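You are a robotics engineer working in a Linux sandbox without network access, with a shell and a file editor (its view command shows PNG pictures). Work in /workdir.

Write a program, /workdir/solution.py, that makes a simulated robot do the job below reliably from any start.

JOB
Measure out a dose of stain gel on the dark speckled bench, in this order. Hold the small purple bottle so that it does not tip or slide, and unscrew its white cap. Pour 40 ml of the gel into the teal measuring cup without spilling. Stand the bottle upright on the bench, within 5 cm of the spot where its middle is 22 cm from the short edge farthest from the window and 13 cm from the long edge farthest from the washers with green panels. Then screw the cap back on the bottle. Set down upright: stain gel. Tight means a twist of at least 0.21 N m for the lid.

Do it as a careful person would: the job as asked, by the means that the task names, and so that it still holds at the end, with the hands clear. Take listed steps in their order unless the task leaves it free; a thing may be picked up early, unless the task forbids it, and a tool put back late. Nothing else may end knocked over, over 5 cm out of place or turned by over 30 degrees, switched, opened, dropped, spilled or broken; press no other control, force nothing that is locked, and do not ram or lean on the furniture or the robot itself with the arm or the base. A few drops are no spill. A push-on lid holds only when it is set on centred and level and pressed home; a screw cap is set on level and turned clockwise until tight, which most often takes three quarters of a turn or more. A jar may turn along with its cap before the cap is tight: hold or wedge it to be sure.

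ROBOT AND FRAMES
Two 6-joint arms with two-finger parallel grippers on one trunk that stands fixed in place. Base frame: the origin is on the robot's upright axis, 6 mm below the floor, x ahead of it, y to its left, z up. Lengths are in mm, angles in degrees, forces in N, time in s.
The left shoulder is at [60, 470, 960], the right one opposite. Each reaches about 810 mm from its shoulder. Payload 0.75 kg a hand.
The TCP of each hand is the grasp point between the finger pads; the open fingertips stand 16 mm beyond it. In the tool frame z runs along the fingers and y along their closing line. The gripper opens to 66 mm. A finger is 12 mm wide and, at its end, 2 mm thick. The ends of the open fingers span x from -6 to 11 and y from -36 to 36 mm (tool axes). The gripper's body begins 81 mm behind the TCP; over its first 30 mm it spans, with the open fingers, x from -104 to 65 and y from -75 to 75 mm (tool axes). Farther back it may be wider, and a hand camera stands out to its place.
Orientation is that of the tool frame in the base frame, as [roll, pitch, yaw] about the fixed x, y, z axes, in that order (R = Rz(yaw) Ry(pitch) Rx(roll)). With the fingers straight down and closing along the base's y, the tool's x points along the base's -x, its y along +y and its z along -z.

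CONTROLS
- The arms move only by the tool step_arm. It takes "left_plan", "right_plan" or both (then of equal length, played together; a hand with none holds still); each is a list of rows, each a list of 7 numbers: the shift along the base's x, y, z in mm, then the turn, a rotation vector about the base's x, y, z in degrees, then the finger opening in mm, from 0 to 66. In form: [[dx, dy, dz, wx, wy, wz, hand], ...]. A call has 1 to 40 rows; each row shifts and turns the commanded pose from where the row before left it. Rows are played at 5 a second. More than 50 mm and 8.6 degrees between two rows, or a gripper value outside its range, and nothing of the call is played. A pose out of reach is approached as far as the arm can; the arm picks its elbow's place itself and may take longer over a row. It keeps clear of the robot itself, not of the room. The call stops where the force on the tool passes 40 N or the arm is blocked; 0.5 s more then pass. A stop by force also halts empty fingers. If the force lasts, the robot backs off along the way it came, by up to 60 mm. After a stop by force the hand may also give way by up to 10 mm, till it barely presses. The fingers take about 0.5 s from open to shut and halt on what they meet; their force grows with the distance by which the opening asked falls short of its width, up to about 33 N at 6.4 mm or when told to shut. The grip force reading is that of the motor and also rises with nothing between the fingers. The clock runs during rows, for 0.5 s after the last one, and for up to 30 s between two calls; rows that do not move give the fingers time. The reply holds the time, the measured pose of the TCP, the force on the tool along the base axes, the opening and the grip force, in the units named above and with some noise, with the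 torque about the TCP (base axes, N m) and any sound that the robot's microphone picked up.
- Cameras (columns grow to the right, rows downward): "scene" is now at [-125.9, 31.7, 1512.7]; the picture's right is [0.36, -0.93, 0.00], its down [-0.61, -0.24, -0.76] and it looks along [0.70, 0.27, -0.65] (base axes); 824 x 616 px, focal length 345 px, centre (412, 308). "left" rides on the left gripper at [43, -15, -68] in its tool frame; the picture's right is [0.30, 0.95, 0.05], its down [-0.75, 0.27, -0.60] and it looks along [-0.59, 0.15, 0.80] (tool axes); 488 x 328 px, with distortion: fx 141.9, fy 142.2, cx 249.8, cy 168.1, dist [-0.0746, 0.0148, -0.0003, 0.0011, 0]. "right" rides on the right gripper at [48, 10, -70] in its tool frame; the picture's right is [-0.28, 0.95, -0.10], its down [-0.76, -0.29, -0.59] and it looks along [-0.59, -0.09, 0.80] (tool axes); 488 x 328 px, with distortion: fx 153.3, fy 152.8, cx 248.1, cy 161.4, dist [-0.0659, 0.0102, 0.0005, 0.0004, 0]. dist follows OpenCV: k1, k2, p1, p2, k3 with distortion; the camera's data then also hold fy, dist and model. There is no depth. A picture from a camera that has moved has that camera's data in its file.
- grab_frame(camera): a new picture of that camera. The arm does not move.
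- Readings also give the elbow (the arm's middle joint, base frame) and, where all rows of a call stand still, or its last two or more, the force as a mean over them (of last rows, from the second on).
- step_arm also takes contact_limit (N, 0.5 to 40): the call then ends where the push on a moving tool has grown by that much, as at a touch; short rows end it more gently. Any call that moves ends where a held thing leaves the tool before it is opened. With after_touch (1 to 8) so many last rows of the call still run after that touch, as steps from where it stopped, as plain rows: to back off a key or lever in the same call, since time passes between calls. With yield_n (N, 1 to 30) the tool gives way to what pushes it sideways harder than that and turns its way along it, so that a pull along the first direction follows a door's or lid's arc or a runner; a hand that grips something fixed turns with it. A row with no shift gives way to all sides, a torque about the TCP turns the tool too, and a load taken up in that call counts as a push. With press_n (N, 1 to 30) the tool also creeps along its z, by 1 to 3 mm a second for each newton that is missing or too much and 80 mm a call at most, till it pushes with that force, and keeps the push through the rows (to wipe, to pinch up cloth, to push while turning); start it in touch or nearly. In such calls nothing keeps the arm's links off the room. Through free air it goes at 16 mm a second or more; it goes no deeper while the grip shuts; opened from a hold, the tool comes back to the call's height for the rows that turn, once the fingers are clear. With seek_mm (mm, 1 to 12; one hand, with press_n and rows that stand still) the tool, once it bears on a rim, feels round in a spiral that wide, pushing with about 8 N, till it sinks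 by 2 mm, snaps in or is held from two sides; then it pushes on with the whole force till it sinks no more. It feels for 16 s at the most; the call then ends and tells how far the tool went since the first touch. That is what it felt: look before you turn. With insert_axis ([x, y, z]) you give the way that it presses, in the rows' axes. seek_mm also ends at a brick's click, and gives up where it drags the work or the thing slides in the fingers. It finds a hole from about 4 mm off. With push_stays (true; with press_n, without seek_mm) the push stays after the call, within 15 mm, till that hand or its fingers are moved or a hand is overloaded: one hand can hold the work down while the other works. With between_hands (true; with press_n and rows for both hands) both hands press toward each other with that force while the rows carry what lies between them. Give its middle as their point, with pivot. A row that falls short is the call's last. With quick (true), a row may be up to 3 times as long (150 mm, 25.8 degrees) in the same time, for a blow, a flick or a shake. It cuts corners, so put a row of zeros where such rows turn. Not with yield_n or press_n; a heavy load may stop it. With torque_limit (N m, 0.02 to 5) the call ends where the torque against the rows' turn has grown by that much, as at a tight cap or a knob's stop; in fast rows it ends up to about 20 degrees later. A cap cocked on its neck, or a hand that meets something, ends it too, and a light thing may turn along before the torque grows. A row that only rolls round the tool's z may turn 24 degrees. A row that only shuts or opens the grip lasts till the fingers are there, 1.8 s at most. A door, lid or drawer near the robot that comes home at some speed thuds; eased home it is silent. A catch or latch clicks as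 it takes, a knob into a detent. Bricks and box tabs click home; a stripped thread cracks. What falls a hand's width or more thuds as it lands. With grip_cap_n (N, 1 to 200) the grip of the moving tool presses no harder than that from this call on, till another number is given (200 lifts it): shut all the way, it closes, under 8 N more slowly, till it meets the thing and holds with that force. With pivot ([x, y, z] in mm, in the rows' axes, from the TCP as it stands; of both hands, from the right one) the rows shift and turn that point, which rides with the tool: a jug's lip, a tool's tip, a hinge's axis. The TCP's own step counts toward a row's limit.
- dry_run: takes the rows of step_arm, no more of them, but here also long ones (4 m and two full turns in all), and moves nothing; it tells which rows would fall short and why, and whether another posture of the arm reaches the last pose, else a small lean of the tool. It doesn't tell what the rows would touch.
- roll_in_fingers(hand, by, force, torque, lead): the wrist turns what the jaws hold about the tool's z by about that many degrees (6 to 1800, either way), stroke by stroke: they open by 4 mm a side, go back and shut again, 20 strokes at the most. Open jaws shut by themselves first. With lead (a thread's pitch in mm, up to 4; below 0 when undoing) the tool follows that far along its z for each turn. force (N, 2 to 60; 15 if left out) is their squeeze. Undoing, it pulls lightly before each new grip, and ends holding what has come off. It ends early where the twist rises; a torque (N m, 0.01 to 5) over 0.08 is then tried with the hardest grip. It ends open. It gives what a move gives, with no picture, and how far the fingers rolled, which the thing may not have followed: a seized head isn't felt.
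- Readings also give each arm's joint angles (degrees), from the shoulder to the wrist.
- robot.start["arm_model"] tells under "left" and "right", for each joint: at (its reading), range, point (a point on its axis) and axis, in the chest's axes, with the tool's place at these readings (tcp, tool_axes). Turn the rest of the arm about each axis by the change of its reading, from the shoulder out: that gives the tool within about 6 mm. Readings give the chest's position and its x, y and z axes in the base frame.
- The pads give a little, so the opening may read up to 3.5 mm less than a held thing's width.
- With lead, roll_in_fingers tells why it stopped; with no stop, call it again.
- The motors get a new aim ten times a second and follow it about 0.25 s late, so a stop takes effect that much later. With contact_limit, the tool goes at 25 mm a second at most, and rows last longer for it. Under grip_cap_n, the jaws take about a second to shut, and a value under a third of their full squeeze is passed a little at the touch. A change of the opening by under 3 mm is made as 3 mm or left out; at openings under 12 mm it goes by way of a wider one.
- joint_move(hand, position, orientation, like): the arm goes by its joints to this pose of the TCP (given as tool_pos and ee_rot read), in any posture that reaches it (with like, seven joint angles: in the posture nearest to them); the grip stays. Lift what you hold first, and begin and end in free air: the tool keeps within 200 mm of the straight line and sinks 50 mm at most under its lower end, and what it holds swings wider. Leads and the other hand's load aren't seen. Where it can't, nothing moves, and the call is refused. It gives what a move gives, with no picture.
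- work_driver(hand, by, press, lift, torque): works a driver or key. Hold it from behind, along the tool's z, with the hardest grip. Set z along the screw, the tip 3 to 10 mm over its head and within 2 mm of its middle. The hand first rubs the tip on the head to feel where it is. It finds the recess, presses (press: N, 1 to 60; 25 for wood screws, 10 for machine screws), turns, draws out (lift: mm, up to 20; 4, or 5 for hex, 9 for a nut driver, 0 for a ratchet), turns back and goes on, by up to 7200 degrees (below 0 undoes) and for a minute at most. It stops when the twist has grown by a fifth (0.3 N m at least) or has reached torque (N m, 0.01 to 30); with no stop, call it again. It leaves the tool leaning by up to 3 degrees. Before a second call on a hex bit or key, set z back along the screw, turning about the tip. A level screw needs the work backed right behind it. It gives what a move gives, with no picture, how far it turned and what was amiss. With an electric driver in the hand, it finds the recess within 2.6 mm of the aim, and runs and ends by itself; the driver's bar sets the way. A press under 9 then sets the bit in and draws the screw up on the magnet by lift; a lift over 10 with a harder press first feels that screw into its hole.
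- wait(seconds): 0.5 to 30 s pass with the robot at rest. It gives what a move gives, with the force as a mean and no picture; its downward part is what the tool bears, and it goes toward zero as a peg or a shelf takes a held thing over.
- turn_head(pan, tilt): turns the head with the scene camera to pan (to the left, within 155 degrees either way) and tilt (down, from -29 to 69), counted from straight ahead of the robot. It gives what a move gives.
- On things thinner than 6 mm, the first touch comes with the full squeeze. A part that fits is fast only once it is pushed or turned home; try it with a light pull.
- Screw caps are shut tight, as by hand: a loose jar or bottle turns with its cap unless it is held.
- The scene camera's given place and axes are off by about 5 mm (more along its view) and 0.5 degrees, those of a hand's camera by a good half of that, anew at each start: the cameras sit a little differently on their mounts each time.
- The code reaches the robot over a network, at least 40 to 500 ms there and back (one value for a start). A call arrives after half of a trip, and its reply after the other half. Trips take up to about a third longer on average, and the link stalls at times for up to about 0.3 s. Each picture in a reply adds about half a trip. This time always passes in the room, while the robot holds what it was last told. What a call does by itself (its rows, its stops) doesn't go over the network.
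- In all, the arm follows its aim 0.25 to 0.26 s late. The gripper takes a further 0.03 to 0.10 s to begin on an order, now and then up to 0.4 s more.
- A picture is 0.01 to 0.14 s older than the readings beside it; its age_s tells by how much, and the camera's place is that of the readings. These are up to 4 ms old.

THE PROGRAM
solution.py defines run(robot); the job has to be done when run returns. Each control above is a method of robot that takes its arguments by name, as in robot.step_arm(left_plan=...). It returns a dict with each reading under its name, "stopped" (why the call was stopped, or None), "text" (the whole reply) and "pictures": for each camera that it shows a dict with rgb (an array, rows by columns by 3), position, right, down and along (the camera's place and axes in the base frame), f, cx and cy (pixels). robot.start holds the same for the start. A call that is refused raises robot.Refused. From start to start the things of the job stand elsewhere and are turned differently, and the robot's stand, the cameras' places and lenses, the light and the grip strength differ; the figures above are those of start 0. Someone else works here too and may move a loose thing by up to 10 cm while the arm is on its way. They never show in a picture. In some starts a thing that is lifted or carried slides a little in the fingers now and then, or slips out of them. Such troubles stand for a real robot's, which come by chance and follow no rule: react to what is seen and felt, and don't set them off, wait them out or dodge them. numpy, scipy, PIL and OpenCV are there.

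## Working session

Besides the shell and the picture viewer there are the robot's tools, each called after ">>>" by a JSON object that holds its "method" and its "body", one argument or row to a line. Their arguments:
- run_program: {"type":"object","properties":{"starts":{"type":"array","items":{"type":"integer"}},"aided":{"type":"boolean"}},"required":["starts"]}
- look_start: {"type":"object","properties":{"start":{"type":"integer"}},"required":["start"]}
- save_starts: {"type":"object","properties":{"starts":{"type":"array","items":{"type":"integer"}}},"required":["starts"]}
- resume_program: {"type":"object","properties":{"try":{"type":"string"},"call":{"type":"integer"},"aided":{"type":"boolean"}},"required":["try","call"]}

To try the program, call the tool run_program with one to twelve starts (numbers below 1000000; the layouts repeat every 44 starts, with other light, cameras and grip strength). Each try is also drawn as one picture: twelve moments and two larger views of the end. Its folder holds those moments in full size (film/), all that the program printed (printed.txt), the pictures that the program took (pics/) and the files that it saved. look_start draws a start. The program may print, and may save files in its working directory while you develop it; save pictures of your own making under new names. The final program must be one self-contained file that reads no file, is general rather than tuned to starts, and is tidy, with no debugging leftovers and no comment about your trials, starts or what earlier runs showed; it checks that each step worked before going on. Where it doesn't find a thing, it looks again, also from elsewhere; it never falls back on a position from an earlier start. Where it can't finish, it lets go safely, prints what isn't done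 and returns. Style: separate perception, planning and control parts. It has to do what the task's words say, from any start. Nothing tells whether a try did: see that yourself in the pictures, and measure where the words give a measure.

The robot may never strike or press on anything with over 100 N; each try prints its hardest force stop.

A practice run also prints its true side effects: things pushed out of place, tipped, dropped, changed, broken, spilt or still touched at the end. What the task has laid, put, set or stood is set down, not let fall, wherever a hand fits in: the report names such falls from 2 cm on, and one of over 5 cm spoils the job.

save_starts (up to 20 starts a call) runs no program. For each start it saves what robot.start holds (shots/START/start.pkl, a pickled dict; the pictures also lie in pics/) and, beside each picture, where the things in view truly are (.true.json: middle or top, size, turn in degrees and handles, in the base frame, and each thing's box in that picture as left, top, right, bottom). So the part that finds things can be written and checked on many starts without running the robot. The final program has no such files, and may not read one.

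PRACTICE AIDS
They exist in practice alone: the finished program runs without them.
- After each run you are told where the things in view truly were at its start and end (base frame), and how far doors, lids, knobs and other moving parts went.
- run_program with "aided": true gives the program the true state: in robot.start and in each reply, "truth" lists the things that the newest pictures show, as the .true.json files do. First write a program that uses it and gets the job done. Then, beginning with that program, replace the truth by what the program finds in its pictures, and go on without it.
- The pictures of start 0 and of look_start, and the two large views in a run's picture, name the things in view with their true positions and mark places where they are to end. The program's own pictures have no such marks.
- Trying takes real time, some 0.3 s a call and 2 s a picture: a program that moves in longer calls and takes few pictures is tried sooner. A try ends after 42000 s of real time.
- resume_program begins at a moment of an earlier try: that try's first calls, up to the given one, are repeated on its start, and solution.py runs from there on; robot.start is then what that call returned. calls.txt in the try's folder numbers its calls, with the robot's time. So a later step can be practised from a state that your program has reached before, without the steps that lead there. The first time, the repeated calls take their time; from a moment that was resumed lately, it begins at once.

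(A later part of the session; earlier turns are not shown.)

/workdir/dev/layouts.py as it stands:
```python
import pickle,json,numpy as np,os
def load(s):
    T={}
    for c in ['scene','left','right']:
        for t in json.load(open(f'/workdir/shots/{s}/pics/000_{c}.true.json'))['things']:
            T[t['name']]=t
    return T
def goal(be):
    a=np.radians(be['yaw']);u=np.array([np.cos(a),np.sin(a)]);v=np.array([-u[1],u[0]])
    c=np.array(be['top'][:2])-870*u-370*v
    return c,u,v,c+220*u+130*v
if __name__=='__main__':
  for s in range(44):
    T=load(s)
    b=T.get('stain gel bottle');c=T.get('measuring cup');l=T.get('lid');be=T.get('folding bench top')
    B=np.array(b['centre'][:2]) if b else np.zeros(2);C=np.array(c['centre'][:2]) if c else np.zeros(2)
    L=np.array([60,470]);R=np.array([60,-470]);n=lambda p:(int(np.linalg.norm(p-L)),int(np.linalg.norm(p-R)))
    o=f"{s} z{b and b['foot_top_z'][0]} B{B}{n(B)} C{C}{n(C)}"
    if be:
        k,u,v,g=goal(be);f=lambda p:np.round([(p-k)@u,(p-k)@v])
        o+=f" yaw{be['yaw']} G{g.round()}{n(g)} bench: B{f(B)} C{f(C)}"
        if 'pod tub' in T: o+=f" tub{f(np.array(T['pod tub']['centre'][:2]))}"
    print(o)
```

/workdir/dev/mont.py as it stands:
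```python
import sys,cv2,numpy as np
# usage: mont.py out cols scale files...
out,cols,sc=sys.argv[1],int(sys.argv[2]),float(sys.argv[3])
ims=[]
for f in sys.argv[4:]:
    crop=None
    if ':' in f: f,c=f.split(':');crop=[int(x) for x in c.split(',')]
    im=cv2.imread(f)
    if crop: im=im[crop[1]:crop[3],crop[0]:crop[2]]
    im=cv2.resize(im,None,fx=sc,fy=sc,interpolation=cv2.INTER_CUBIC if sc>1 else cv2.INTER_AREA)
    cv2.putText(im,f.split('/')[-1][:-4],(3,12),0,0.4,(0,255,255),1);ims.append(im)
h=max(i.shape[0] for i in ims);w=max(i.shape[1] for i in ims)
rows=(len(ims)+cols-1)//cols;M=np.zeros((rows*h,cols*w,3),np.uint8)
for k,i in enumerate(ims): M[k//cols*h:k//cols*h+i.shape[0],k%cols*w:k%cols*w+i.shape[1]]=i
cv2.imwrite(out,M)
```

View /workdir/start0/pics/000_scene.png

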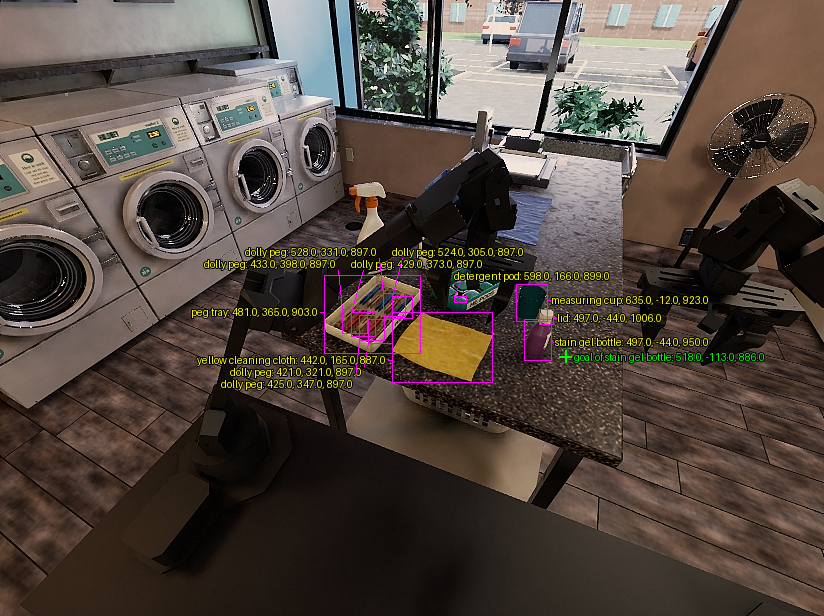

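```bash
cd /workdir && ls runs/007_start0 runs/007_start0/pics runs/007_start0/film; cat runs/007_start0/printed.txt | cut -c1-260 | head -80; cat shots/0/pics/000_scene.true.json | head -c 3000
```

```text
runs/007_start0:
calls.txt
film
film.png
log.pkl
pics
printed.txt
solution.py

runs/007_start0/film:
00_0s.png
01_12s.png
02_19s.png
03_37s.png
04_48s.png
05_60s.png
06_71s.png
07_82s.png
08_95s.png
09_112s.png
10_126s.png
11_127s.png

runs/007_start0/pics:
000_left.json
000_left.png
000_right.json
000_right.png
000_scene.json
000_scene.png
008_scene.json
008_scene.png
015_right.json
015_right.png
018_right.json
018_right.png
025_right.json
025_right.png
028_right.json
028_right.png
033_left.json
033_left.png
037_left.json
037_left.png
041_left.json
041_left.png
042_right.json
042_right.png
052_left.json
052_left.png
056_left.json
056_left.png
057_right.json
057_right.png
062_left.json
062_left.png
066_left.json
066_left.png
067_right.json
067_right.png
072_left.json
072_left.png
076_left.json
076_left.png
077_right.json
077_right.png
084_left.json
084_left.png
088_left.json
088_left.png
089_right.json
089_right.png
094_left.json
094_left.png
098_left.json
098_left.png
099_right.json
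099_right.png
109_left.json
109_left.png
113_left.json
113_left.png
114_right.json
114_right.png
118_scene.json
118_scene.png
jline t=5.0 r p=[ 426.8 -298.6 1131.8] e=[-2.8 -0.9  1.9] F=[10.1  5.8  5.3] M=[-0.23, 0.38, 0.05] w=65.9 g=0.0 q=[ 24.2 -25.6 125.1   8.   12.7  -8.1]  
jline t=7.8 r p=[ 439.9 -295.6 1193.8] e=[ 2.9 -1.4 -2.8] F=[1.7 0.  6.7] M=[-0.2, 0.36, 0.0] w=65.9 g=0.1 q=[ 24.7 -24.5 129.9   0.4 -20.   -0.2]  
jline t=11.5 l p=[ 428.7  298.3 1132.9] e=[-0.9  0.6  3. ] F=[11.1 -5.6  5.4] M=[0.18, 0.21, -0.1] w=65.9 g=0.0 q=[-23.8 -25.2 124.3 -10.3  13.5  11.1]  
jump t=13.0 l p=[ 438.   295.4 1195. ] e=[ 0. -0.  0.] F=[ 1. -1.  7.] M=[0.07, 0.39, 0.02] w=65.9 g=0.0 q=[-25.1 -25.  129.9  -1.7 -19.3   1.7]  
look  scene [('stain ', [497.0, -44.0, 950.0], 31.0, 0), ('lid', [497.0, -44.0, 1006.0], 31.0, 0), ('measur', [635.0, -12.0, 923.0], -123.0, 0)]
go [9.8] t=16.9 r p=[ 456.1 -128.   985.5] e=[-2.4 -4.2 -8.5] F=[-12.1  -6.1   2.4] M=[-0.26, 0.15, -0.28] w=65.9 g=0.2 q=[ 28.1  15.7 119.1 -52.8 -46.4  35.9]  
go [2.7 3.  2.1 0.5] t=20.8 r p=[ 466.9 -106.4  954.4] e=[-0.2 -0.3  0.4] F=[14.4  8.3 -6.4] M=[-0.39, 0.14, -0.11] w=65.9 g=0.1 q=[ 30.1  23.  115.3 -48.4 -47.8  30.4]  
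look pre right [('stain ', [497.0, -44.0, 950.0], 31.0, 0), ('lid', [497.0, -44.0, 1006.0], 31.0, 0), ('measur', [635.0, -12.0, 923.0], -123.0, 0)]
go [3.2 1.5] t=23.2 r p=[481.4 -75.2 952.7] e=[-0.6 -0.1 -1.3] F=[-11.1 -10.9   3.4] M=[0.26, -0.14, 0.34] w=65.9 g=0.0 q=[ 33.1  26.8 108.4 -46.5 -44.1  31.3]  
look pre right [('stain ', [497.0, -44.0, 950.0], 31.0, 0), ('lid', [497.0, -44.0, 1006.0], 31.0, 0), ('measur', [635.0, -12.0, 923.0], -123.0, 0)]
go [3.  3.  1.7 1.7 0.7] t=28.8 r p=[497.  -44.3 953.4] e=[ 0.  -0.3 -0.6] F=[12.6  9.6 -6.9] M=[-0.3, 0.17, -0.25] w=65.9 g=0.1 q=[ 35.3  30.9 100.3 -47.8 -40.1  34.2]  
look at right [('stain ', [497.0, -44.0, 950.0], 31.0, 0), ('lid', [497.0, -44.0, 1006.0], 31.0, 0), ('measur', [635.0, -12.0, 923.0], -123.0, 0)]
grip0 t=30.9 r p=[495.8 -43.7 954.5] e=[-1.2  0.3  0.5] F=[14.   9.4  0. ] M=[-0.08, -0.05, 0.06] w=41.0 g=32.1 q=[ 35.3  30.8 100.4 -47.8 -40.3  34.1]  
look held right [('stain ', [502.0, -47.0, 950.0], 31.0, 1), ('lid', [503.0, -48.0, 1007.0], 31.0, 1), ('measur', [635.0, -12.0, 923.0], -123.0, 0)]
go [16.6  7.7] t=35.9 l p=[ 490.3   43.3 1039.8] e=[ 1.7 -2.  -7.2] F=[-5.9  2.6 -6.5] M=[-0.26, 0.02, -0.2] w=65.9 g=0.0 q=[-29.   30.1  85.6  79.4 -57.2 -63.7]  
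go [0.8] t=37.2 l p=[ 491.9    5.2 1006.4] e=[-0.4 -0.4 -0.6] F=[-15.8  12.    1.7] M=[-0.08, -0.05, -0.36] w=45.1 g=0.0 q=[-32.9  36.6  81.4  74.8 -54.  -58.3]  
look pre left [('stain ', [502.0, -47.0, 950.0], 31.0, 1), ('lid', [503.0, -48.0, 1007.0], 31.0, 1), ('measur', [635.0, -12.0, 923.0], -123.0, 0)]
go [2.5 1.8 0.5] t=41.0 l p=[ 497.3  -43.7 1007.3] e=[0.3 0.3 0.3] F=[-10.1   6.9   1. ] M=[0.07, 0.03, 0.36] w=45.1 g=0.1 q=[-36.9  42.8  69.5  77.1 -49.4 -65. ]  
look at left [('stain ', [502.0, -47.0, 950.0], 31.0, 1), ('lid', [503.0, -48.0, 1007.0], 31.0, 1), ('measur', [635.0, -12.0, 923.0], -123.0, 0)]
grip0 t=42.7 l p=[ 492.3  -47.1 1007.5] e=[-4.7 -3.1  0.5] F=[ 3.5 -4.2  2.1] M=[0.14, 0.02, -0.38] w=25.3 g=32.8 q=[-37.3  42.9  69.4  77.3 -49.8 -65. ]  
stroke t=45.8 l p=[ 485.5  -56.  1015.6] e=[-11.5 -12.    8.6] F=[-12.   10.9   5.2] M=[-0.41, 0.46, -0.45] w=24.3 g=33.3 q=[-60.6  38.   77.4 -63.1 -39.   53.5]  
hold t=45.8 r p=[499.8 -48.1 954.8] e=[ 2.8 -4.1  0.8] F=[ 8.6  6.2 -0.5] M=[-0.1, 0.1, -0.22] w=40.3 g=30.2 q=[ 34.9  30.7 100.6 -47.4 -40.2  34.4]  
look turned left [('stain ', [505.0, -52.0, 950.0], 33.0, 0), ('lid', [505.0, -52.0, 1007.0], 79.0, 0), ('measur', [635.0, -12.0, 923.0], -123.0, 0)]
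look turned right [('stain ', [505.0, -52.0, 950.0], 33.0, 0), ('lid', [505.0, -52.0, 1007.0], 79.0, 0), ('measur', [635.0, -12.0, 923.0], -123.0, 0)]
grip45 t=47.8 l p=[ 494.5  -49.  1011.3] e=[-2.5 -5.   4.3] F=[-4.3  1.9  3.7] M=[-0.09, 0.07, 0.06] w=45.8 g=1.4 q=[-59.7  38.4  77.2 -63.8 -39.2  55.7]  
go [2.5 2.1 2.  1.7 1.3] t=55.5 l p=[ 495.9  -44.7 1006.9] e=[-1.1 -0.7 -0.1] F=[ 16.1 -20.   -3.3] M=[0.25, -0.01, 0.33] w=45.8 g=1.1 q=[-37.1  42.7  69.8  76.6 -49.2 -64.6]  
look at left [('stain ', [499.0, -46.0, 951.0], 34.0, 4), ('lid', [500.0, -43.0, 1007.0], 61.0, 4), ('measur', [635.0, -12.0, 923.0], -123.0, 0)]
grip0 t=57.1 l p=[ 493.5  -45.4 1007.3] e=[-3.5 -1.4  0.3] F=[ 12.6 -16.5  -0.3] M=[0.19, 0.15, 0.01] w=25.3 g=32.2 q=[-37.3  42.6  70.2  76.1 -49.5 -64.4]  
stroke t=60.3 l p=[ 490.2  -49.8 1017.3] e=[-6.8 -5.8 10.3] F=[-13.3  10.2   6.2] M=[-0.54, 0.72, -0.48] w=25.6 g=32.6 q=[-59.9  37.4  78.  -63.3 -38.6  53. ]  
hold t=60.3 r p=[496.3 -45.1 956.1] e=[-0.7 -1.1  2.1] F=[ 8.9  7.3 -7.4] M=[0.58, -0.2, 0.15] w=40.3 g=29.7 q=[ 35.2  30.5 100.6 -48.  -40.2  34.2]  
look turned left [('stain ', [502.0, -49.0, 951.0], 32.0, 7), ('lid', [503.0, -43.0, 1008.0], 120.0, 6), ('measur', [635.0, -12.0, 923.0], -123.0, 0)]
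look turned right [('stain ', [502.0, -49.0, 951.0], 32.0, 7), ('lid', [503.0, -43.0, 1008.0], 120.0, 6), ('measur', [635.0, -12.0, 923.0], -123.0, 0)]
grip45 t=62.2 l p=[ 498.4  -42.3 1012.3] e=[1.4 1.7 5.3] F=[-10.7  12.8   4.1] M=[0.02, 0.26, -0.41] w=45.1 g=2.0 q=[-59.1  37.8  77.9 -64.2 -39.   56.4]  
go [1.4] t=66.2 l p=[ 497.4  -44.6 1008.2] e=[ 0.4 -0.6  1.2] F=[-15.1   3.4  -4.2] M=[0.08, -0.02, 0.31] w=45.1 g=1.7 q=[-36.9  43.   68.9  77.6 -49.5 -65.2]  
look at left [('stain ', [501.0, -48.0, 953.0], 32.0, 7), ('lid', [503.0, -42.0, 1010.0], 66.0, 7), ('measur', [635.0, -12.0, 923.0], -123.0, 0)]
grip0 t=68.0 l p=[ 496.1  -45.8 1009.6] e=[-0.9 -1.8  2.6] F=[-11.4   2.3  -0.7] M=[-0.1, 0.15, -0.02] w=25.6 g=32.6 q=[-37.1  43.   68.8  77.5 -49.7 -65.8]  
stroke t=71.3 l p=[ 493.8  -49.4 1018.7] e=[-3.2 -5.4 11.7] F=[-13.7  11.9   3.9] M=[-0.53, 0.67, -0.47] w=25.9 g=33.3 q=[-59.7  37.8  77.2 -63.5 -38.8  53.2]  
hold t=71.3 r p=[497.4 -46.4 957.5] e=[ 0.4 -2.4  3.5] F=[ 8.5  5.7 -5.2] M=[0.29, -0.2, 0.11] w=40.0 g=29.2 q=[ 35.   30.3 100.6 -48.  -40.1  34.3]  
look turned left [('stain ', [503.0, -50.0, 953.0], 30.0, 9), ('lid', [505.0, -42.0, 1010.0], 135.0, 8), ('measur', [635.0, -12.0, 923.0], -123.0, 0)]
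look turned right [('stain ', [503.0, -50.0, 953.0], 30.0, 9), ('lid', [505.0, -42.0, 1010.0], 135.0, 8), ('measur', [635.0, -12.0, 923.0], -123.0, 0)]
grip45 t=73.2 l p=[ 502.4  -41.6 1013.1] e=[5.4 2.4 6.1] F=[-9.6 13.1  3.4] M=[0.05, 0.18, -0.44] w=45.1 g=1.4 q=[-58.9  38.3  77.1 -64.5 -39.3  56.5]  
go [0.9] t=77.4 l p=[ 497.6  -43.6 1007.6] e=[0.6 0.4 0.6] F=[ 6.1 -7.1 -1.3] M=[-0.03, 0.11, 0.26] w=45.1 g=0.2 q=[-36.9  43.   69.4  76.7 -49.7 -65.4]  
look at left [('stain ', [499.0, -47.0, 953.0], 30.0, 9), ('lid', [502.0, -38.0, 1009.0], 124.0, 9), ('measur', [635.0, -12.0, 923.0], -123.0, 0)]
grip0 t=79.1 l p=[ 492.6  -47.3 1007.2] e=[-4.4 -3.3  0.2] F=[ 2.2 -5.9  0.5] M=[-0.17, 0.2, 0.02] w=24.0 g=32.5 q=[-37.4  43.   69.4  76.8 -49.8 -65.6]  
stroke t=82.2 l p=[ 490.3  -51.2 1016.9] e=[-6.7 -7.2  9.9] F=[-12.6  11.7   5.3] M=[-0.38, 0.57, -0.39] w=24.0 g=32.1 q=[-59.9  37.6  77.6 -63.4 -38.6  53.7]  
hold t=82.2 r p=[494.8 -44.  957.6] e=[-2.2 -0.   3.6] F=[ 8.   6.9 -5.5] M=[0.2, -0.18, 0.18] w=40.3 g=29.9 q=[ 35.3  30.3 100.5 -48.5 -40.1  34.4]  
look turned left [('stain ', [500.0, -48.0, 952.0], 29.0, 5), ('lid', [500.0, -43.0, 1010.0], -174.0, 5), ('measur', [635.0, -12.0, 923.0], -123.0, 0)]
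look turned right [('stain ', [500.0, -48.0, 952.0], 29.0, 5), ('lid', [500.0, -43.0, 1010.0], -174.0, 5), ('measur', [635.0, -12.0, 923.0], -123.0, 0)]
grip45 t=84.1 l p=[ 498.9  -44.1 1013.6] e=[ 1.9 -0.1  6.6] F=[-1.5  1.5  5.1] M=[-0.08, 0.35, -0.22] w=45.4 g=0.2 q=[-59.1  38.1  77.5 -63.6 -39.1  55.3]  
go [3.5 2.6 1.4] t=90.2 l p=[ 497.1  -44.8 1005.8] e=[ 0.1 -0.8 -1.2] F=[ 18.5 -18.8  -7.9] M=[-0.03, -0.03, -0.36] w=45.4 g=2.0 q=[-37.1  43.   69.5  76.6 -49.2 -63.8]  
look at left [('stain ', [500.0, -48.0, 953.0], 29.0, 6), ('lid', [501.0, -41.0, 1010.0], 128.0, 6), ('measur', [635.0, -12.0, 923.0], -123.0, 0)]
grip0 t=91.8 l p=[ 494.5  -46.6 1006.4] e=[-2.5 -2.6 -0.6] F=[ 16.6 -18.2   0.8] M=[0.02, 0.0, -0.35] w=25.0 g=33.0 q=[-37.4  42.9  69.8  76.1 -49.2 -63.6]  
stroke t=94.9 l p=[ 490.7  -48.3 1015.9] e=[-6.3 -4.3  8.9] F=[-12.   11.7   3.7] M=[-0.43, 0.64, -0.5] w=25.3 g=33.5 q=[-59.9  37.4  78.2 -63.1 -39.   54.3]  
hold t=94.9 r p=[494.8 -43.4 958.2] e=[-2.2  0.6  4.2] F=[ 5.7  6.9 -5.1] M=[-0.01, -0.18, -0.05] w=40.3 g=29.3 q=[ 35.4  30.3 100.5 -48.  -40.1  34.1]  
look turned left [('stain ', [500.0, -48.0, 953.0], 28.0, 8), ('lid', [501.0, -40.0, 1011.0], -166.0, 7), ('measur', [635.0, -12.0, 923.0], -123.0, 0)]
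look turned right [('stain ', [500.0, -48.0, 953.0], 28.0, 8), ('lid', [501.0, -40.0, 1011.0], -165.0, 7), ('measur', [635.0, -12.0, 923.0], -123.0, 0)]
grip45 t=96.9 l p=[ 498.8  -40.8 1015.9] e=[1.8 3.2 8.9] F=[-11.5  15.3   3.1] M=[-0.04, 0.27, -0.26] w=45.8 g=0.9 q=[-59.2  37.8  78.  -63.1 -40.2  56.3]  
go [1.4] t=101.0 l p=[ 497.6  -43.6 1005.8] e=[ 0.6  0.4 -1.2] F=[-21.3  11.6  -0.1] M=[0.04, 0.05, 0.44] w=45.4 g=0.7 q=[-36.9  43.   69.4  77.1 -49.5 -64.9]  
look at left [('stain ', [500.0, -47.0, 953.0], 28.0, 8), ('lid', [502.0, -40.0, 1011.0], 156.0, 8), ('measur', [635.0, -12.0, 923.0], -123.0, 0)]
grip0 t=102.6 l p=[ 493.1  -47.2 1006. ] e=[-3.9 -3.2 -1. ] F=[-11.6   3.3   1.4] M=[0.11, 0.01, 0.06] w=24.6 g=33.1 q=[-37.3  43.1  69.2  77.3 -49.7 -65. ]  
stroke t=105.7 l p=[ 490.7  -50.9 1015.1] e=[-6.3 -6.9  8.1] F=[-12.9  11.3   4.5] M=[-0.36, 0.59, -0.46] w=24.6 g=32.4 q=[-59.9  37.8  77.6 -63.3 -38.7  53.6]  
hold t=105.7 r p=[496.  -44.9 957.7] e=[-1.  -0.9  3.7] F=[ 6.8  6.6 -4.3] M=[0.09, -0.09, -0.03] w=40.0 g=29.8 q=[ 35.2  30.3 100.6 -48.  -40.1  34. ]  
look turned left [('stain ', [502.0, -49.0, 953.0], 28.0, 6), ('lid', [502.0, -43.0, 1011.0], -142.0, 6), ('measur', [635.0, -12.0, 923.0], -123.0, 0)]
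look turned right [('stain ', [502.0, -49.0, 953.0], 28.0, 6), ('lid', [502.0, -43.0, 1011.0], -142.0, 6), ('measur', [635.0, -12.0, 923.0], -123.0, 0)]
grip45 t=107.8 l p=[ 499.3  -43.6 1013.2] e=[2.3 0.4 6.2] F=[-7.   6.   4.5] M=[-0.04, 0.2, 0.06] w=44.8 g=0.2 q=[-59.1  38.1  77.5 -63.5 -39.3  55.5]  
go [2.7 2.3 2.4 1.7 1.5 1.4] t=116.6 l p=[ 497.   -43.9 1005.6] e=[ 0.   0.1 -1.4] F=[-3.5 -2.8 -9.1] M=[0.01, -0.01, 0.15] w=45.1 g=1.4 q=[-37.1  42.8  70.2  75.8 -49.1 -64.1]  
look at left [('stain ', [500.0, -47.0, 953.0], 28.0, 6), ('lid', [501.0, -41.0, 1011.0], 165.0, 6), ('measur', [635.0, -12.0, 923.0], -123.0, 0)]
grip0 t=118.2 l p=[ 493.8  -46.3 1006.4] e=[-3.2 -2.3 -0.6] F=[-11.1   1.   -3.2] M=[-0.02, 0.08, 0.44] w=25.0 g=32.7 q=[-37.3  42.8  69.9  76.4 -49.4 -64.7]  
stroke t=121.4 l p=[ 489.6  -50.1 1016.1] e=[-7.4 -6.1  9.1] F=[-13.6  13.6   1.1] M=[-0.38, 0.53, -0.41] w=25.0 g=32.8 q=[-60.2  37.7  77.6 -64.5 -39.3  55. ]  
hold t=121.4 r p=[495.4 -44.2 958.4] e=[-1.6 -0.2  4.4] F=[ 6.7  5.9 -5.9] M=[0.02, -0.09, 0.01] w=40.0 g=28.5 q=[ 35.3  30.3 100.6 -48.  -40.2  34.4]  
look turned left [('stain ', [501.0, -49.0, 954.0], 28.0, 6), ('lid', [502.0, -42.0, 1012.0], -134.0, 6), ('measur', [635.0, -12.0, 923.0], -123.0, 0)]
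look turned right [('stain ', [501.0, -49.0, 954.0], 28.0, 6), ('lid', [502.0, -42.0, 1012.0], -134.0, 6), ('measur', [635.0, -12.0, 923.0], -123.0, 0)]
grip45 t=123.3 l p=[ 498.6  -42.4 1017.2] e=[ 1.6  1.6 10.2] F=[-10.3  14.5   3.8] M=[-0.08, 0.38, -0.29] w=45.4 g=1.2 q=[-59.3  37.9  77.4 -64.3 -40.1  56.6]  
look  scene [('stain ', [498.0, -46.0, 954.0], 29.0, 7), ('lid', [499.0, -39.0, 1011.0], 176.0, 7), ('measur', [635.0, -12.0, 923.0], -123.0, 0)]
{"time_s": 0.0, "things": [{"name": "stain gel bottle", "centre": [497.0, -44.0, 950.0], "size": [44.0, 44.0, 128.0], "yaw": 31.0, "tilt": 0, "foot_top_z": [886.0, 1014.0], "box": [524, 319, 551, 360]}, {"name": "measuring cup", "centre": [635.0, -12.0, 923.0], "size": [66.0, 64.0, 75.0], "yaw": -123.0, "tilt": 0, "foot_top_z": [886.0, 961.0], "box": [516, 284, 547, 321]}, {"name": "folding bench top", "top": [1213.0, 114.0, 886.0], "size": [1740.0, 740.0], "yaw": -4.0}, {"name": "lid", "centre": [497.0, -44.0, 1006.0], "size": [25.0, 25.0, 22.0], "yaw": 31.0, "tilt": 0, "foot_top_z": [995.0, 1017.0], "box": [539, 309, 553, 324]}, {"name": "yellow cleaning cloth", "centre": [442.0, 165.0, 887.0], "corners": [[376.0, 270.0, 887.0], [357.0, 74.0, 887.0], [515.0, 57.0, 888.0], [534.0, 253.0, 887.0]], "top_z": 888.0, "own_corners": [[515.0, 57.0, 888.0], [534.0, 253.0, 887.0], [376.0, 270.0, 887.0], [357.0, 74.0, 887.0]], "lies_open": 1.0, "box": [392, 312, 492, 382]}, {"name": "dolly peg", "centre": [421.0, 321.0, 897.0], "size": [93.0, 14.0, 14.0], "yaw": -9.0, "tilt": 0, "foot_top_z": [890.0, 904.0], "box": [368, 319, 392, 343]}, {"name": "dolly peg", "centre": [425.0, 347.0, 897.0], "size": [93.0, 14.0, 14.0], "yaw": -9.0, "tilt": 0, "foot_top_z": [890.0, 904.0], "box": [359, 315, 384, 340]}, {"name": "dolly peg", "centre":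 [429.0, 373.0, 897.0], "size": [93.0, 14.0, 14.0], "yaw": -9.0, "tilt": 0, "foot_top_z": [890.0, 904.0], "box": [351, 312, 375, 336]}, {"name": "detergent pod", "centre": [598.0, 166.0, 899.0], "size": [43.0, 43.0, 19.0], "yaw": -30.0, "tilt": 0, "foot_top_z": [890.0, 909.0], "box": [454, 296, 466, 302]}, {"name": "dolly peg", "centre": [524.0, 305.0, 897.0], "size": [93.0, 14.0, 14.0], "yaw": 171.0, "tilt": 0, "foot_top_z": [890.0, 904.0], "box": [392, 296, 412, 318]}, {"name": "dolly peg", "centre": [433.0, 398.0, 897.0], "size": [93.0, 14.0, 14.0], "yaw": -9.0, "tilt": 0, "foot_top_z": [890.0, 904.0], "box": [342, 309, 367, 333]}, {"name": "peg tray", "centre": [481.0, 365.0, 903.0], "size": [240.0, 150.0, 35.0], "yaw": -9.0, "tilt": 0, "foot_top_z": [886.0, 921.0], "box": [324, 275, 420, 353]}, {"name": "dolly peg", "centre": [528.0, 331.0, 897.0], "size": [93.0, 14.0, 14.0], "yaw": 171.0, "tilt": 0, "foot_top_z": [890.0, 904.0], "box": [383, 293, 405, 316]}]}
```

```bash
cd /workdir/runs/007_start0 && python ../../dev/mont.py /tmp/a.png 3 1.0 pics/015_right.png pics/025_right.png pics/028_right.png pics/033_left.png pics/037_left.png pics/041_left.png pics/042_right.png pics/113_left.png pics/114_right.png
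```

```text
(no output)
```

View /tmp/a.png

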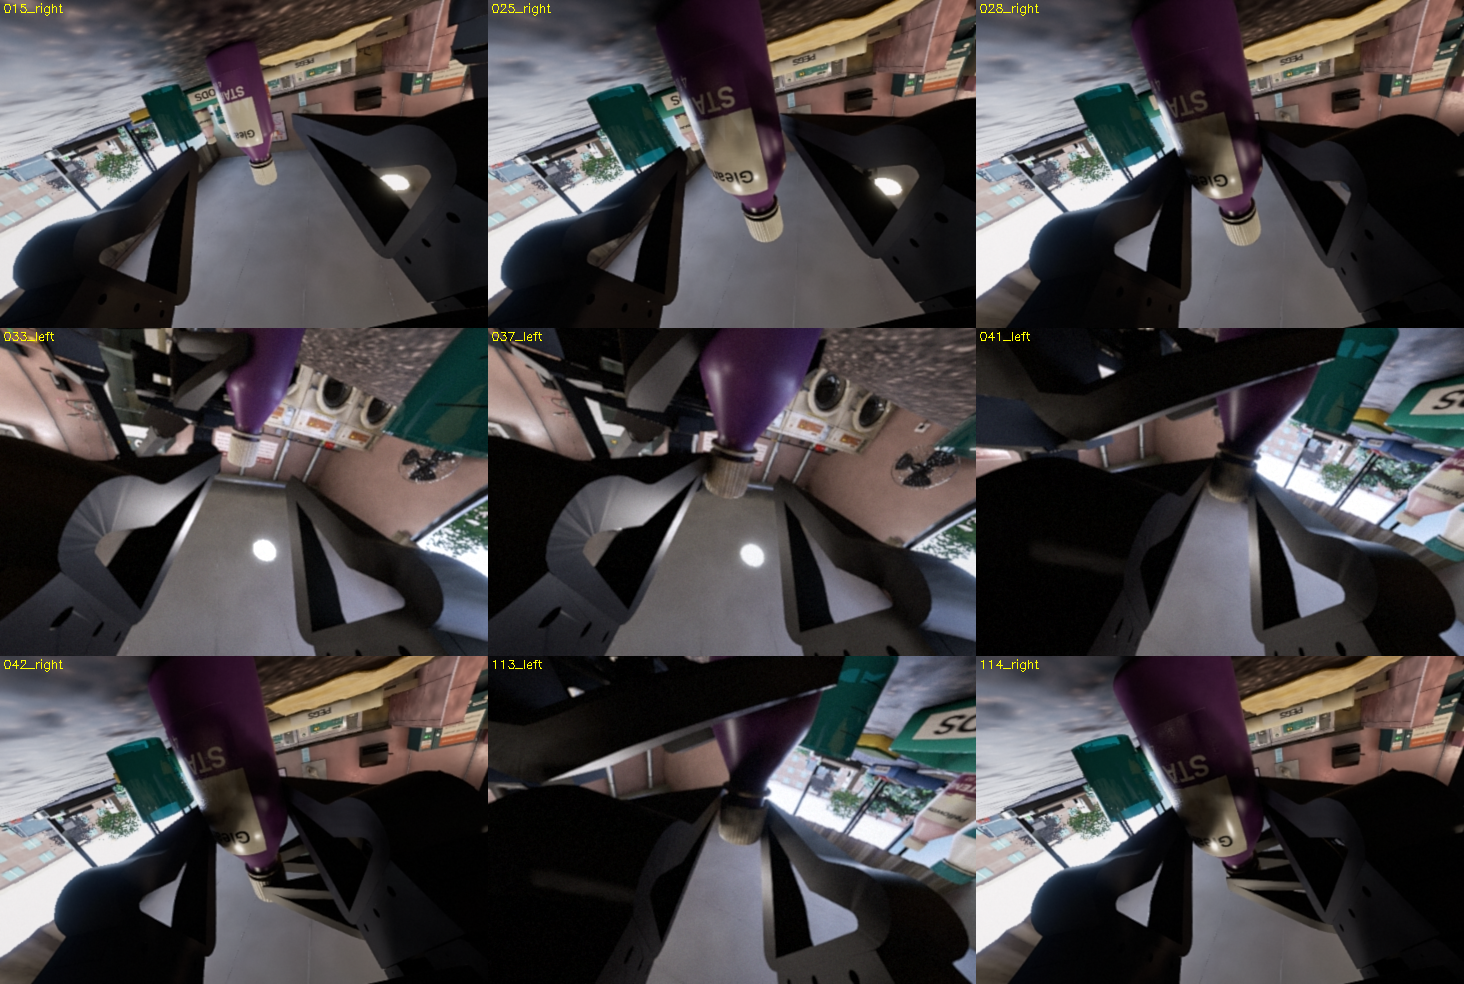

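View /workdir/runs/007_start0/film.png

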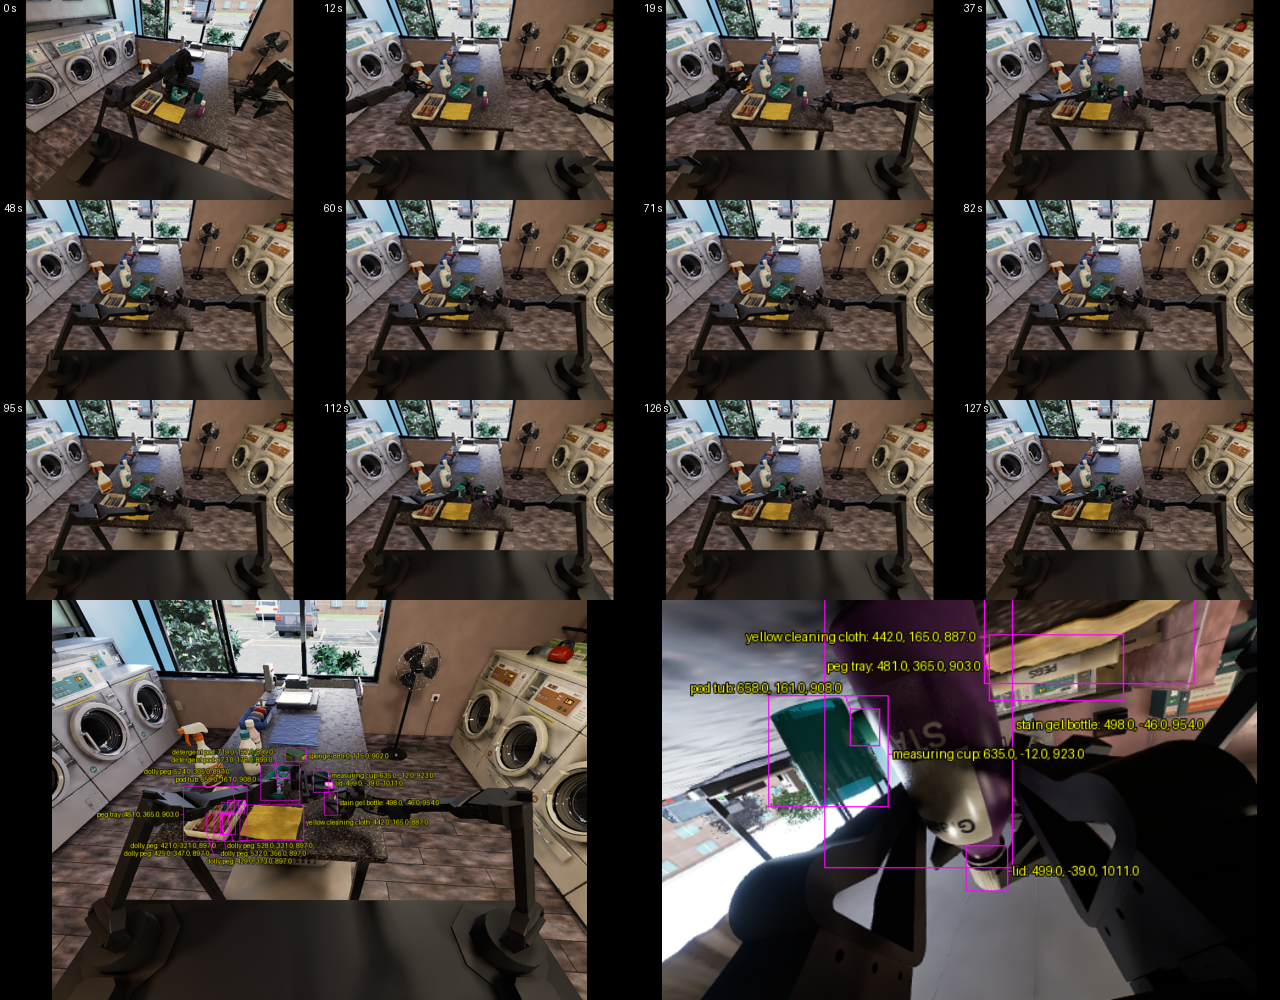

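```bash
cd /workdir && cat dev/a5.py; grep -n "^look" runs/008_start26/printed.txt | cut -c1-150 | head -8; grep -n "^go" runs/008_start26/printed.txt | cut -c1-100 | head -4; python dev/layouts.py | cut -c1-170
```

```text
from a4 import *
np.set_printoptions(precision=2)
data=pickle.load(open('/tmp/cal.pkl','rb'))
def coarse(v,P,span=30):
    g=np.arange(-span,span+1,3.);G=np.stack(np.meshgrid(g,g,np.arange(-15,16,5.)),-1).reshape(-1,3)
    e1,e2,rho,h=frame(P,UP,v.o);z=np.arange(8,100,6.);r=np.interp(z,*PROF.T)
    pm=purple(v.img)
    def s(k):
        X=P+z[:,None]*UP+(k*r)[:,None]*e2;u=v.project(G[:,None]+X).astype(np.float32)
        return cv2.remap(pm,u,None,cv2.INTER_LINEAR).sum(1)
    return P+G[np.argmax(s(-.85)+s(.85)+s(0)-s(-1.25)-s(1.25))]
for s,yaw in((0,-4.4),(6,-1),(26,-4)):
  log=pickle.load(open(f'../runs/008_start{s}/log.pkl','rb'))
  for h in SH:
    D=data[s,h];L=[x for x in log if x[0]=='cal' and x[1]==h]
    def model(x,q):
        p,R=fk(h,q);p2,R2=fk(h,q+np.r_[x[0],0,x[1:5]]);return p2-p,R2@rv([x[5],x[6],0])@R.T
    def res(x): return np.concatenate([(logr(model(x,d[0])[1]@rv(d[1]).T))*[1,1,.3] for d in D]+[x*[.1,.1,.1,.1,.05,.1,.1]])
    o=least_squares(res,np.zeros(7),loss='soft_l1',f_scale=.3);x=o.x
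    print(s,h,'offs',x,'rms',np.sqrt((res(x)[:-7].reshape(-1,3)**2).mean(0))/[1,1,.3])
    for k,(d,l) in enumerate(zip(D,L)):
        v=View(l[2]['pictures'][h]);p,R=pose(l[3],h);dp,W=model(x,d[0]);v.R=W@v.R;v.o=p+W@(v.o-p)
        P=np.array(thing(l[2],'stain gel bottle')['centre'])-64*UP
        f=fit(v,coarse(v,P),UP,sig=(6,.3),reach=10);e=P-f['c']
        if k in(0,2,4,6,8,11,14): print('   ',d[0].round(0),'dp',e,'tool',R.T@e,'minus model',e-dp,R.T@(e-dp),f"{f['score']:.2f}")
5:look  scene [('stain ', [412.0, 75.0, 934.0], -1.0, 0), ('measur', [641.0, -136.0, 908.0], -100.0, 0)]
7:look cal left [('stain ', [412.0, 75.0, 934.0], -1.0, 0), ('lid', [412.0, 75.0, 991.0], -1.0, 0), ('measur', [641.0, -136.0, 908.0], -100.0, 0)]
9:look cal left [('stain ', [412.0, 75.0, 934.0], -1.0, 0), ('lid', [412.0, 75.0, 991.0], -1.0, 0), ('measur', [641.0, -136.0, 908.0], -100.0, 0)]
11:look cal left [('stain ', [412.0, 75.0, 934.0], -1.0, 0), ('lid', [412.0, 75.0, 991.0], -1.0, 0), ('measur', [641.0, -136.0, 908.0], -100.0, 0)]
13:look cal left [('stain ', [412.0, 75.0, 934.0], -1.0, 0), ('lid', [412.0, 75.0, 991.0], -1.0, 0), ('measur', [641.0, -136.0, 908.0], -100.0, 0)]
15:look cal left [('stain ', [412.0, 75.0, 934.0], -1.0, 0), ('lid', [412.0, 75.0, 991.0], -1.0, 0), ('measur', [641.0, -136.0, 908.0], -100.0, 0)]
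17:look cal left [('stain ', [412.0, 75.0, 934.0], -1.0, 0), ('lid', [412.0, 75.0, 991.0], -1.0, 0), ('measur', [641.0, -136.0, 908.0], -100.0, 0)]
19:look cal left [('stain ', [412.0, 75.0, 934.0], -1.0, 0), ('lid', [412.0, 75.0, 991.0], -1.0, 0), ('measur', [641.0, -136.0, 908.0], -100.0, 0)]
6:go [9.6] t=16.4 l p=[351.6 145.2 986. ] e=[-0.8  3.3 -9. ] F=[-6.2  8.9  5.4] M=[0.32, 0.2, -0.05]
8:go [5.6] t=18.0 l p=[359.3 102.2 989.5] e=[-0.1 -1.1 -5.5] F=[-3.6 10.1  4. ] M=[0.16, 0.27, -0.21
10:go [6.2] t=19.5 l p=[355.   87.4 989.1] e=[ 1.2 -1.3 -5.9] F=[-2.5 11.5  3.9] M=[0.04, 0.24, -0.3
12:go [5.9] t=21.2 l p=[370.9 100.9 989.3] e=[ 0.5 -1.4 -5.7] F=[  5.1 -11.5  -8.3] M=[-0.13, -0.24,
0 z886.0 B[497. -44.](674, 610) C[635. -12.](750, 735) yaw-4.0 G[548. -80.](735, 624) bench: B[167. 162.] C[302. 204.]
1 z875.0 B[453.  -7.](618, 607) C[675. -76.](822, 730) yaw-39.0 G[603. -36.](742, 694) bench: B[85. 59.] C[301. 145.]
2 z887.0 B[568. 116.](619, 775) C[626. -49.](767, 705) yaw-41.0 G[529.  19.](650, 677) bench: B[186. 229.] C[338. 142.]
3 z882.0 B[ 399. -110.](671, 494) C[618. -65.](773, 689) yaw3.0 G[535. -50.](704, 634) bench: B[81. 77.] C[302. 110.]
4 z889.0 B[388. 132.](470, 685) C[694. 114.](727, 861) yaw1.0 G[497. 109.](567, 725) bench: B[111. 155.] C[417. 132.] tub[305. 403.]
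5 z879.0 B[ 487. -112.](721, 557) C[ 605. -133.](812, 640) yaw-7.0 G[533. -97.](738, 602) bench: B[177. 110.] C[296. 103.]
6 z871.0 B[459.  78.](559, 677) C[666.  71.](725, 812) yaw-1.0 G[484.  80.](575, 694) bench: B[195. 127.] C[402. 124.] tub[315. 307.]
7 z879.0 B[360. 116.](464, 658) C[675.  74.](731, 821) yaw0.0 G[513.  84.](595, 715) bench: B[ 67. 162.] C[382. 120.] tub[332. 329.]
8 z882.0 B[331. 131.](434, 659) C[640. -42.](773, 720) yaw-2.0 G[481.  56.](590, 673) bench: B[ 67. 200.] C[382.  38.] tub[277. 299.]
9 z883.0 B[495. -21.](655, 625) C[626. -67.](780, 694) yaw-42.0 G[556.  71.](637, 733) bench: B[236.  21.] C[364.  74.]
10 z882.0 B[557. 148.](592, 793) C[690.  96.](732, 846) yaw-2.0 G[493.  41.](609, 669) bench: B[280. 239.] C[415. 192.] tub[304. 372.]
11 z879.0 B[ 456. -539.](1083, 401) C[ 425. -678.](1204, 420)
12 z876.0 B[476.  77.](572, 687) C[671. 118.](705, 847) yaw4.0 G[518.  12.](647, 665) bench: B[182. 198.] C[380. 225.] tub[329. 349.]
13 z871.0 B[ 523. -114.](745, 584) C[ 510. -202.](808, 523) yaw-1.0 G[559. -86.](746, 629) bench: B[185. 101.] C[173.  13.]
14 z879.0 B[415.  77.](529, 652) C[ 686. -102.](847, 726) yaw-45.0 G[575.  56.](660, 735) bench: B[92. 32.] C[410.  97.]
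15 z879.0 B[416. -34.](617, 562) C[ 704. -182.](916, 705) yaw1.0 G[593. -62.](753, 671) bench: B[ 43. 161.] C[329.   8.]
16 z878.0 B[574.  41.](669, 724) C[667.  78.](722, 817) yaw6.0 G[571. -11.](701, 686) bench: B[229. 181.] C[325. 208.]
17 z884.0 B[508. -61.](694, 606) C[651.  36.](733, 778) yaw4.0 G[599.  -8.](720, 710) bench: B[125.  83.] C[275. 170.]
18 z871.0 B[553.   6.](677, 685) C[654.  53.](725, 791) yaw2.0 G[538.  -9.](676, 664) bench: B[236. 144.] C[338. 187.]
19 z887.0 B[425.  42.](562, 628) C[603. -21.](732, 704) yaw2.0 G[546. -46.](708, 645) bench: B[102. 222.] C[278. 153.]
20 z873.0 B[347. -55.](598, 504) C[ 520. -134.](759, 569) yaw4.0 G[537. -14.](679, 660) bench: B[ 27. 102.] C[194.  11.]
21 z889.0 B[ 491. -178.](778, 520) C[604. -70.](766, 675) yaw1.0 G[554. -92.](748, 622) bench: B[155.  45.] C[270. 151.]
22 z884.0 B[564. -50.](724, 656) C[671.  82.](723, 823) yaw7.0 G[545. -30.](696, 654) bench: B[236. 108.] C[359. 226.]
23 z881.0 B[ 463. -158.](746, 509) C[ 596. -488.](1097, 536) yaw-42.0 G[ 493. -278.](864, 473) bench: B[117. 199.] C[437.  43.]
24 z890.0 B[481. -59.](676, 588) C[610.  97.](664, 789) yaw3.0 G[523.  11.](652, 668) bench: B[174.  62.] C[311. 211.]
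25 z871.0 B[406.  66.](531, 637) C[581. -13.](710, 693) yaw-4.0 G[516.  -0.](654, 654) bench: B[106. 188.] C[286. 122.] tub[298. 334.]
26 z870.0 B[412.  75.](529, 648) C[ 641. -136.](839, 670) yaw-4.0 G[516. -32.](678, 632) bench: B[109. 230.] C[352.  35.]
27 z874.0 B[502. 112.](568, 730) C[ 685. -150.](880, 702) yaw-39.0 G[549. -20.](692, 664) bench: B[100. 203.] C[407. 115.]
28 z877.0 B[446.  -4.](611, 605) C[ 657. -136.](850, 684) yaw-6.0 G[ 553. -125.](772, 602) bench: B[100. 239.] C[324. 130.]
29 z885.0 B[ 556. -204.](836, 562) C[ 748. -216.](971, 733) yaw-5.0 G[561. -80.](743, 634) bench: B[226.   7.] C[419.  11.]
30 z876.0 B[ 447. -158.](737, 497) C[ 732. -192.](943, 727) yaw-4.0 G[ 570. -120.](779, 618) bench: B[100.  84.] C[387.  70.]
31 z883.0 B[418. -59.](638, 545) C[622. -46.](762, 704) yaw5.0 G[515.  24.](637, 672) bench: B[116.  56.] C[320.  51.]
32 z888.0 B[440.  77.](546, 666) C[579.  47.](669, 732) yaw-1.0 G[476.  12.](618, 636) bench: B[183. 194.] C[322. 166.] tub[318. 333.]
33 z886.0 B[ 535. -135.](769, 581) C[ 520. -234.](840, 517) yaw-3.0 G[ 495. -125.](736, 555) bench: B[260. 122.] C[250.  22.]
34 z870.0 B[568. 114.](620, 774) C[620.   8.](725, 736) yaw-1.0 G[496.  85.](581, 706) bench: B[292. 160.] C[345.  55.] tub[307. 363.]
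35 z877.0 B[467. -25.](640, 603) C[642. 133.](672, 838) yaw6.0 G[533. 110.](593, 748) bench: B[141.   2.] C[331. 141.]
36 z873.0 B[455.  82.](553, 678) C[624.  44.](706, 763) yaw3.0 G[584.   5.](700, 707) bench: B[ 95. 213.] C[262. 167.]
37 z874.0 B[504.  47.](613, 681) C[ 720. -165.](915, 727) yaw-47.0 G[618.  41.](704, 756) bench: B[138.  51.] C[440.  64.]
38 z886.0 B[404.  36.](553, 611) C[589.  31.](687, 728) yaw-7.0 G[486.   9.](627, 640) bench: B[136. 147.] C[320. 164.] tub[297. 318.]
39 z878.0 B[ 490. -487.](1049, 430) C[ 403. -690.](1209, 407)
40 z873.0 B[449.  22.](593, 627) C[622. 133.](655, 824) yaw4.0 G[500.  83.](586, 707) bench: B[165.  72.] C[345. 171.] tub[295. 406.]
41 z878.0 B[ 437. -447.](991, 377) C[ 336. -649.](1152, 328) yaw-93.0 G[ 429. -445.](987, 370) bench: B[221. 138.] C[428.  47.]
42 z879.0 B[ 496. -226.](821, 499) C[618. -79.](782, 681) yaw-5.0 G[ 574. -157.](810, 601) bench: B[149.  55.] C[257. 212.]
43 z876.0 B[426.  12.](586, 605) C[663.  60.](729, 802) yaw6.0 G[595.  21.](697, 726) bench: B[ 51. 138.] C[292. 161.]
```

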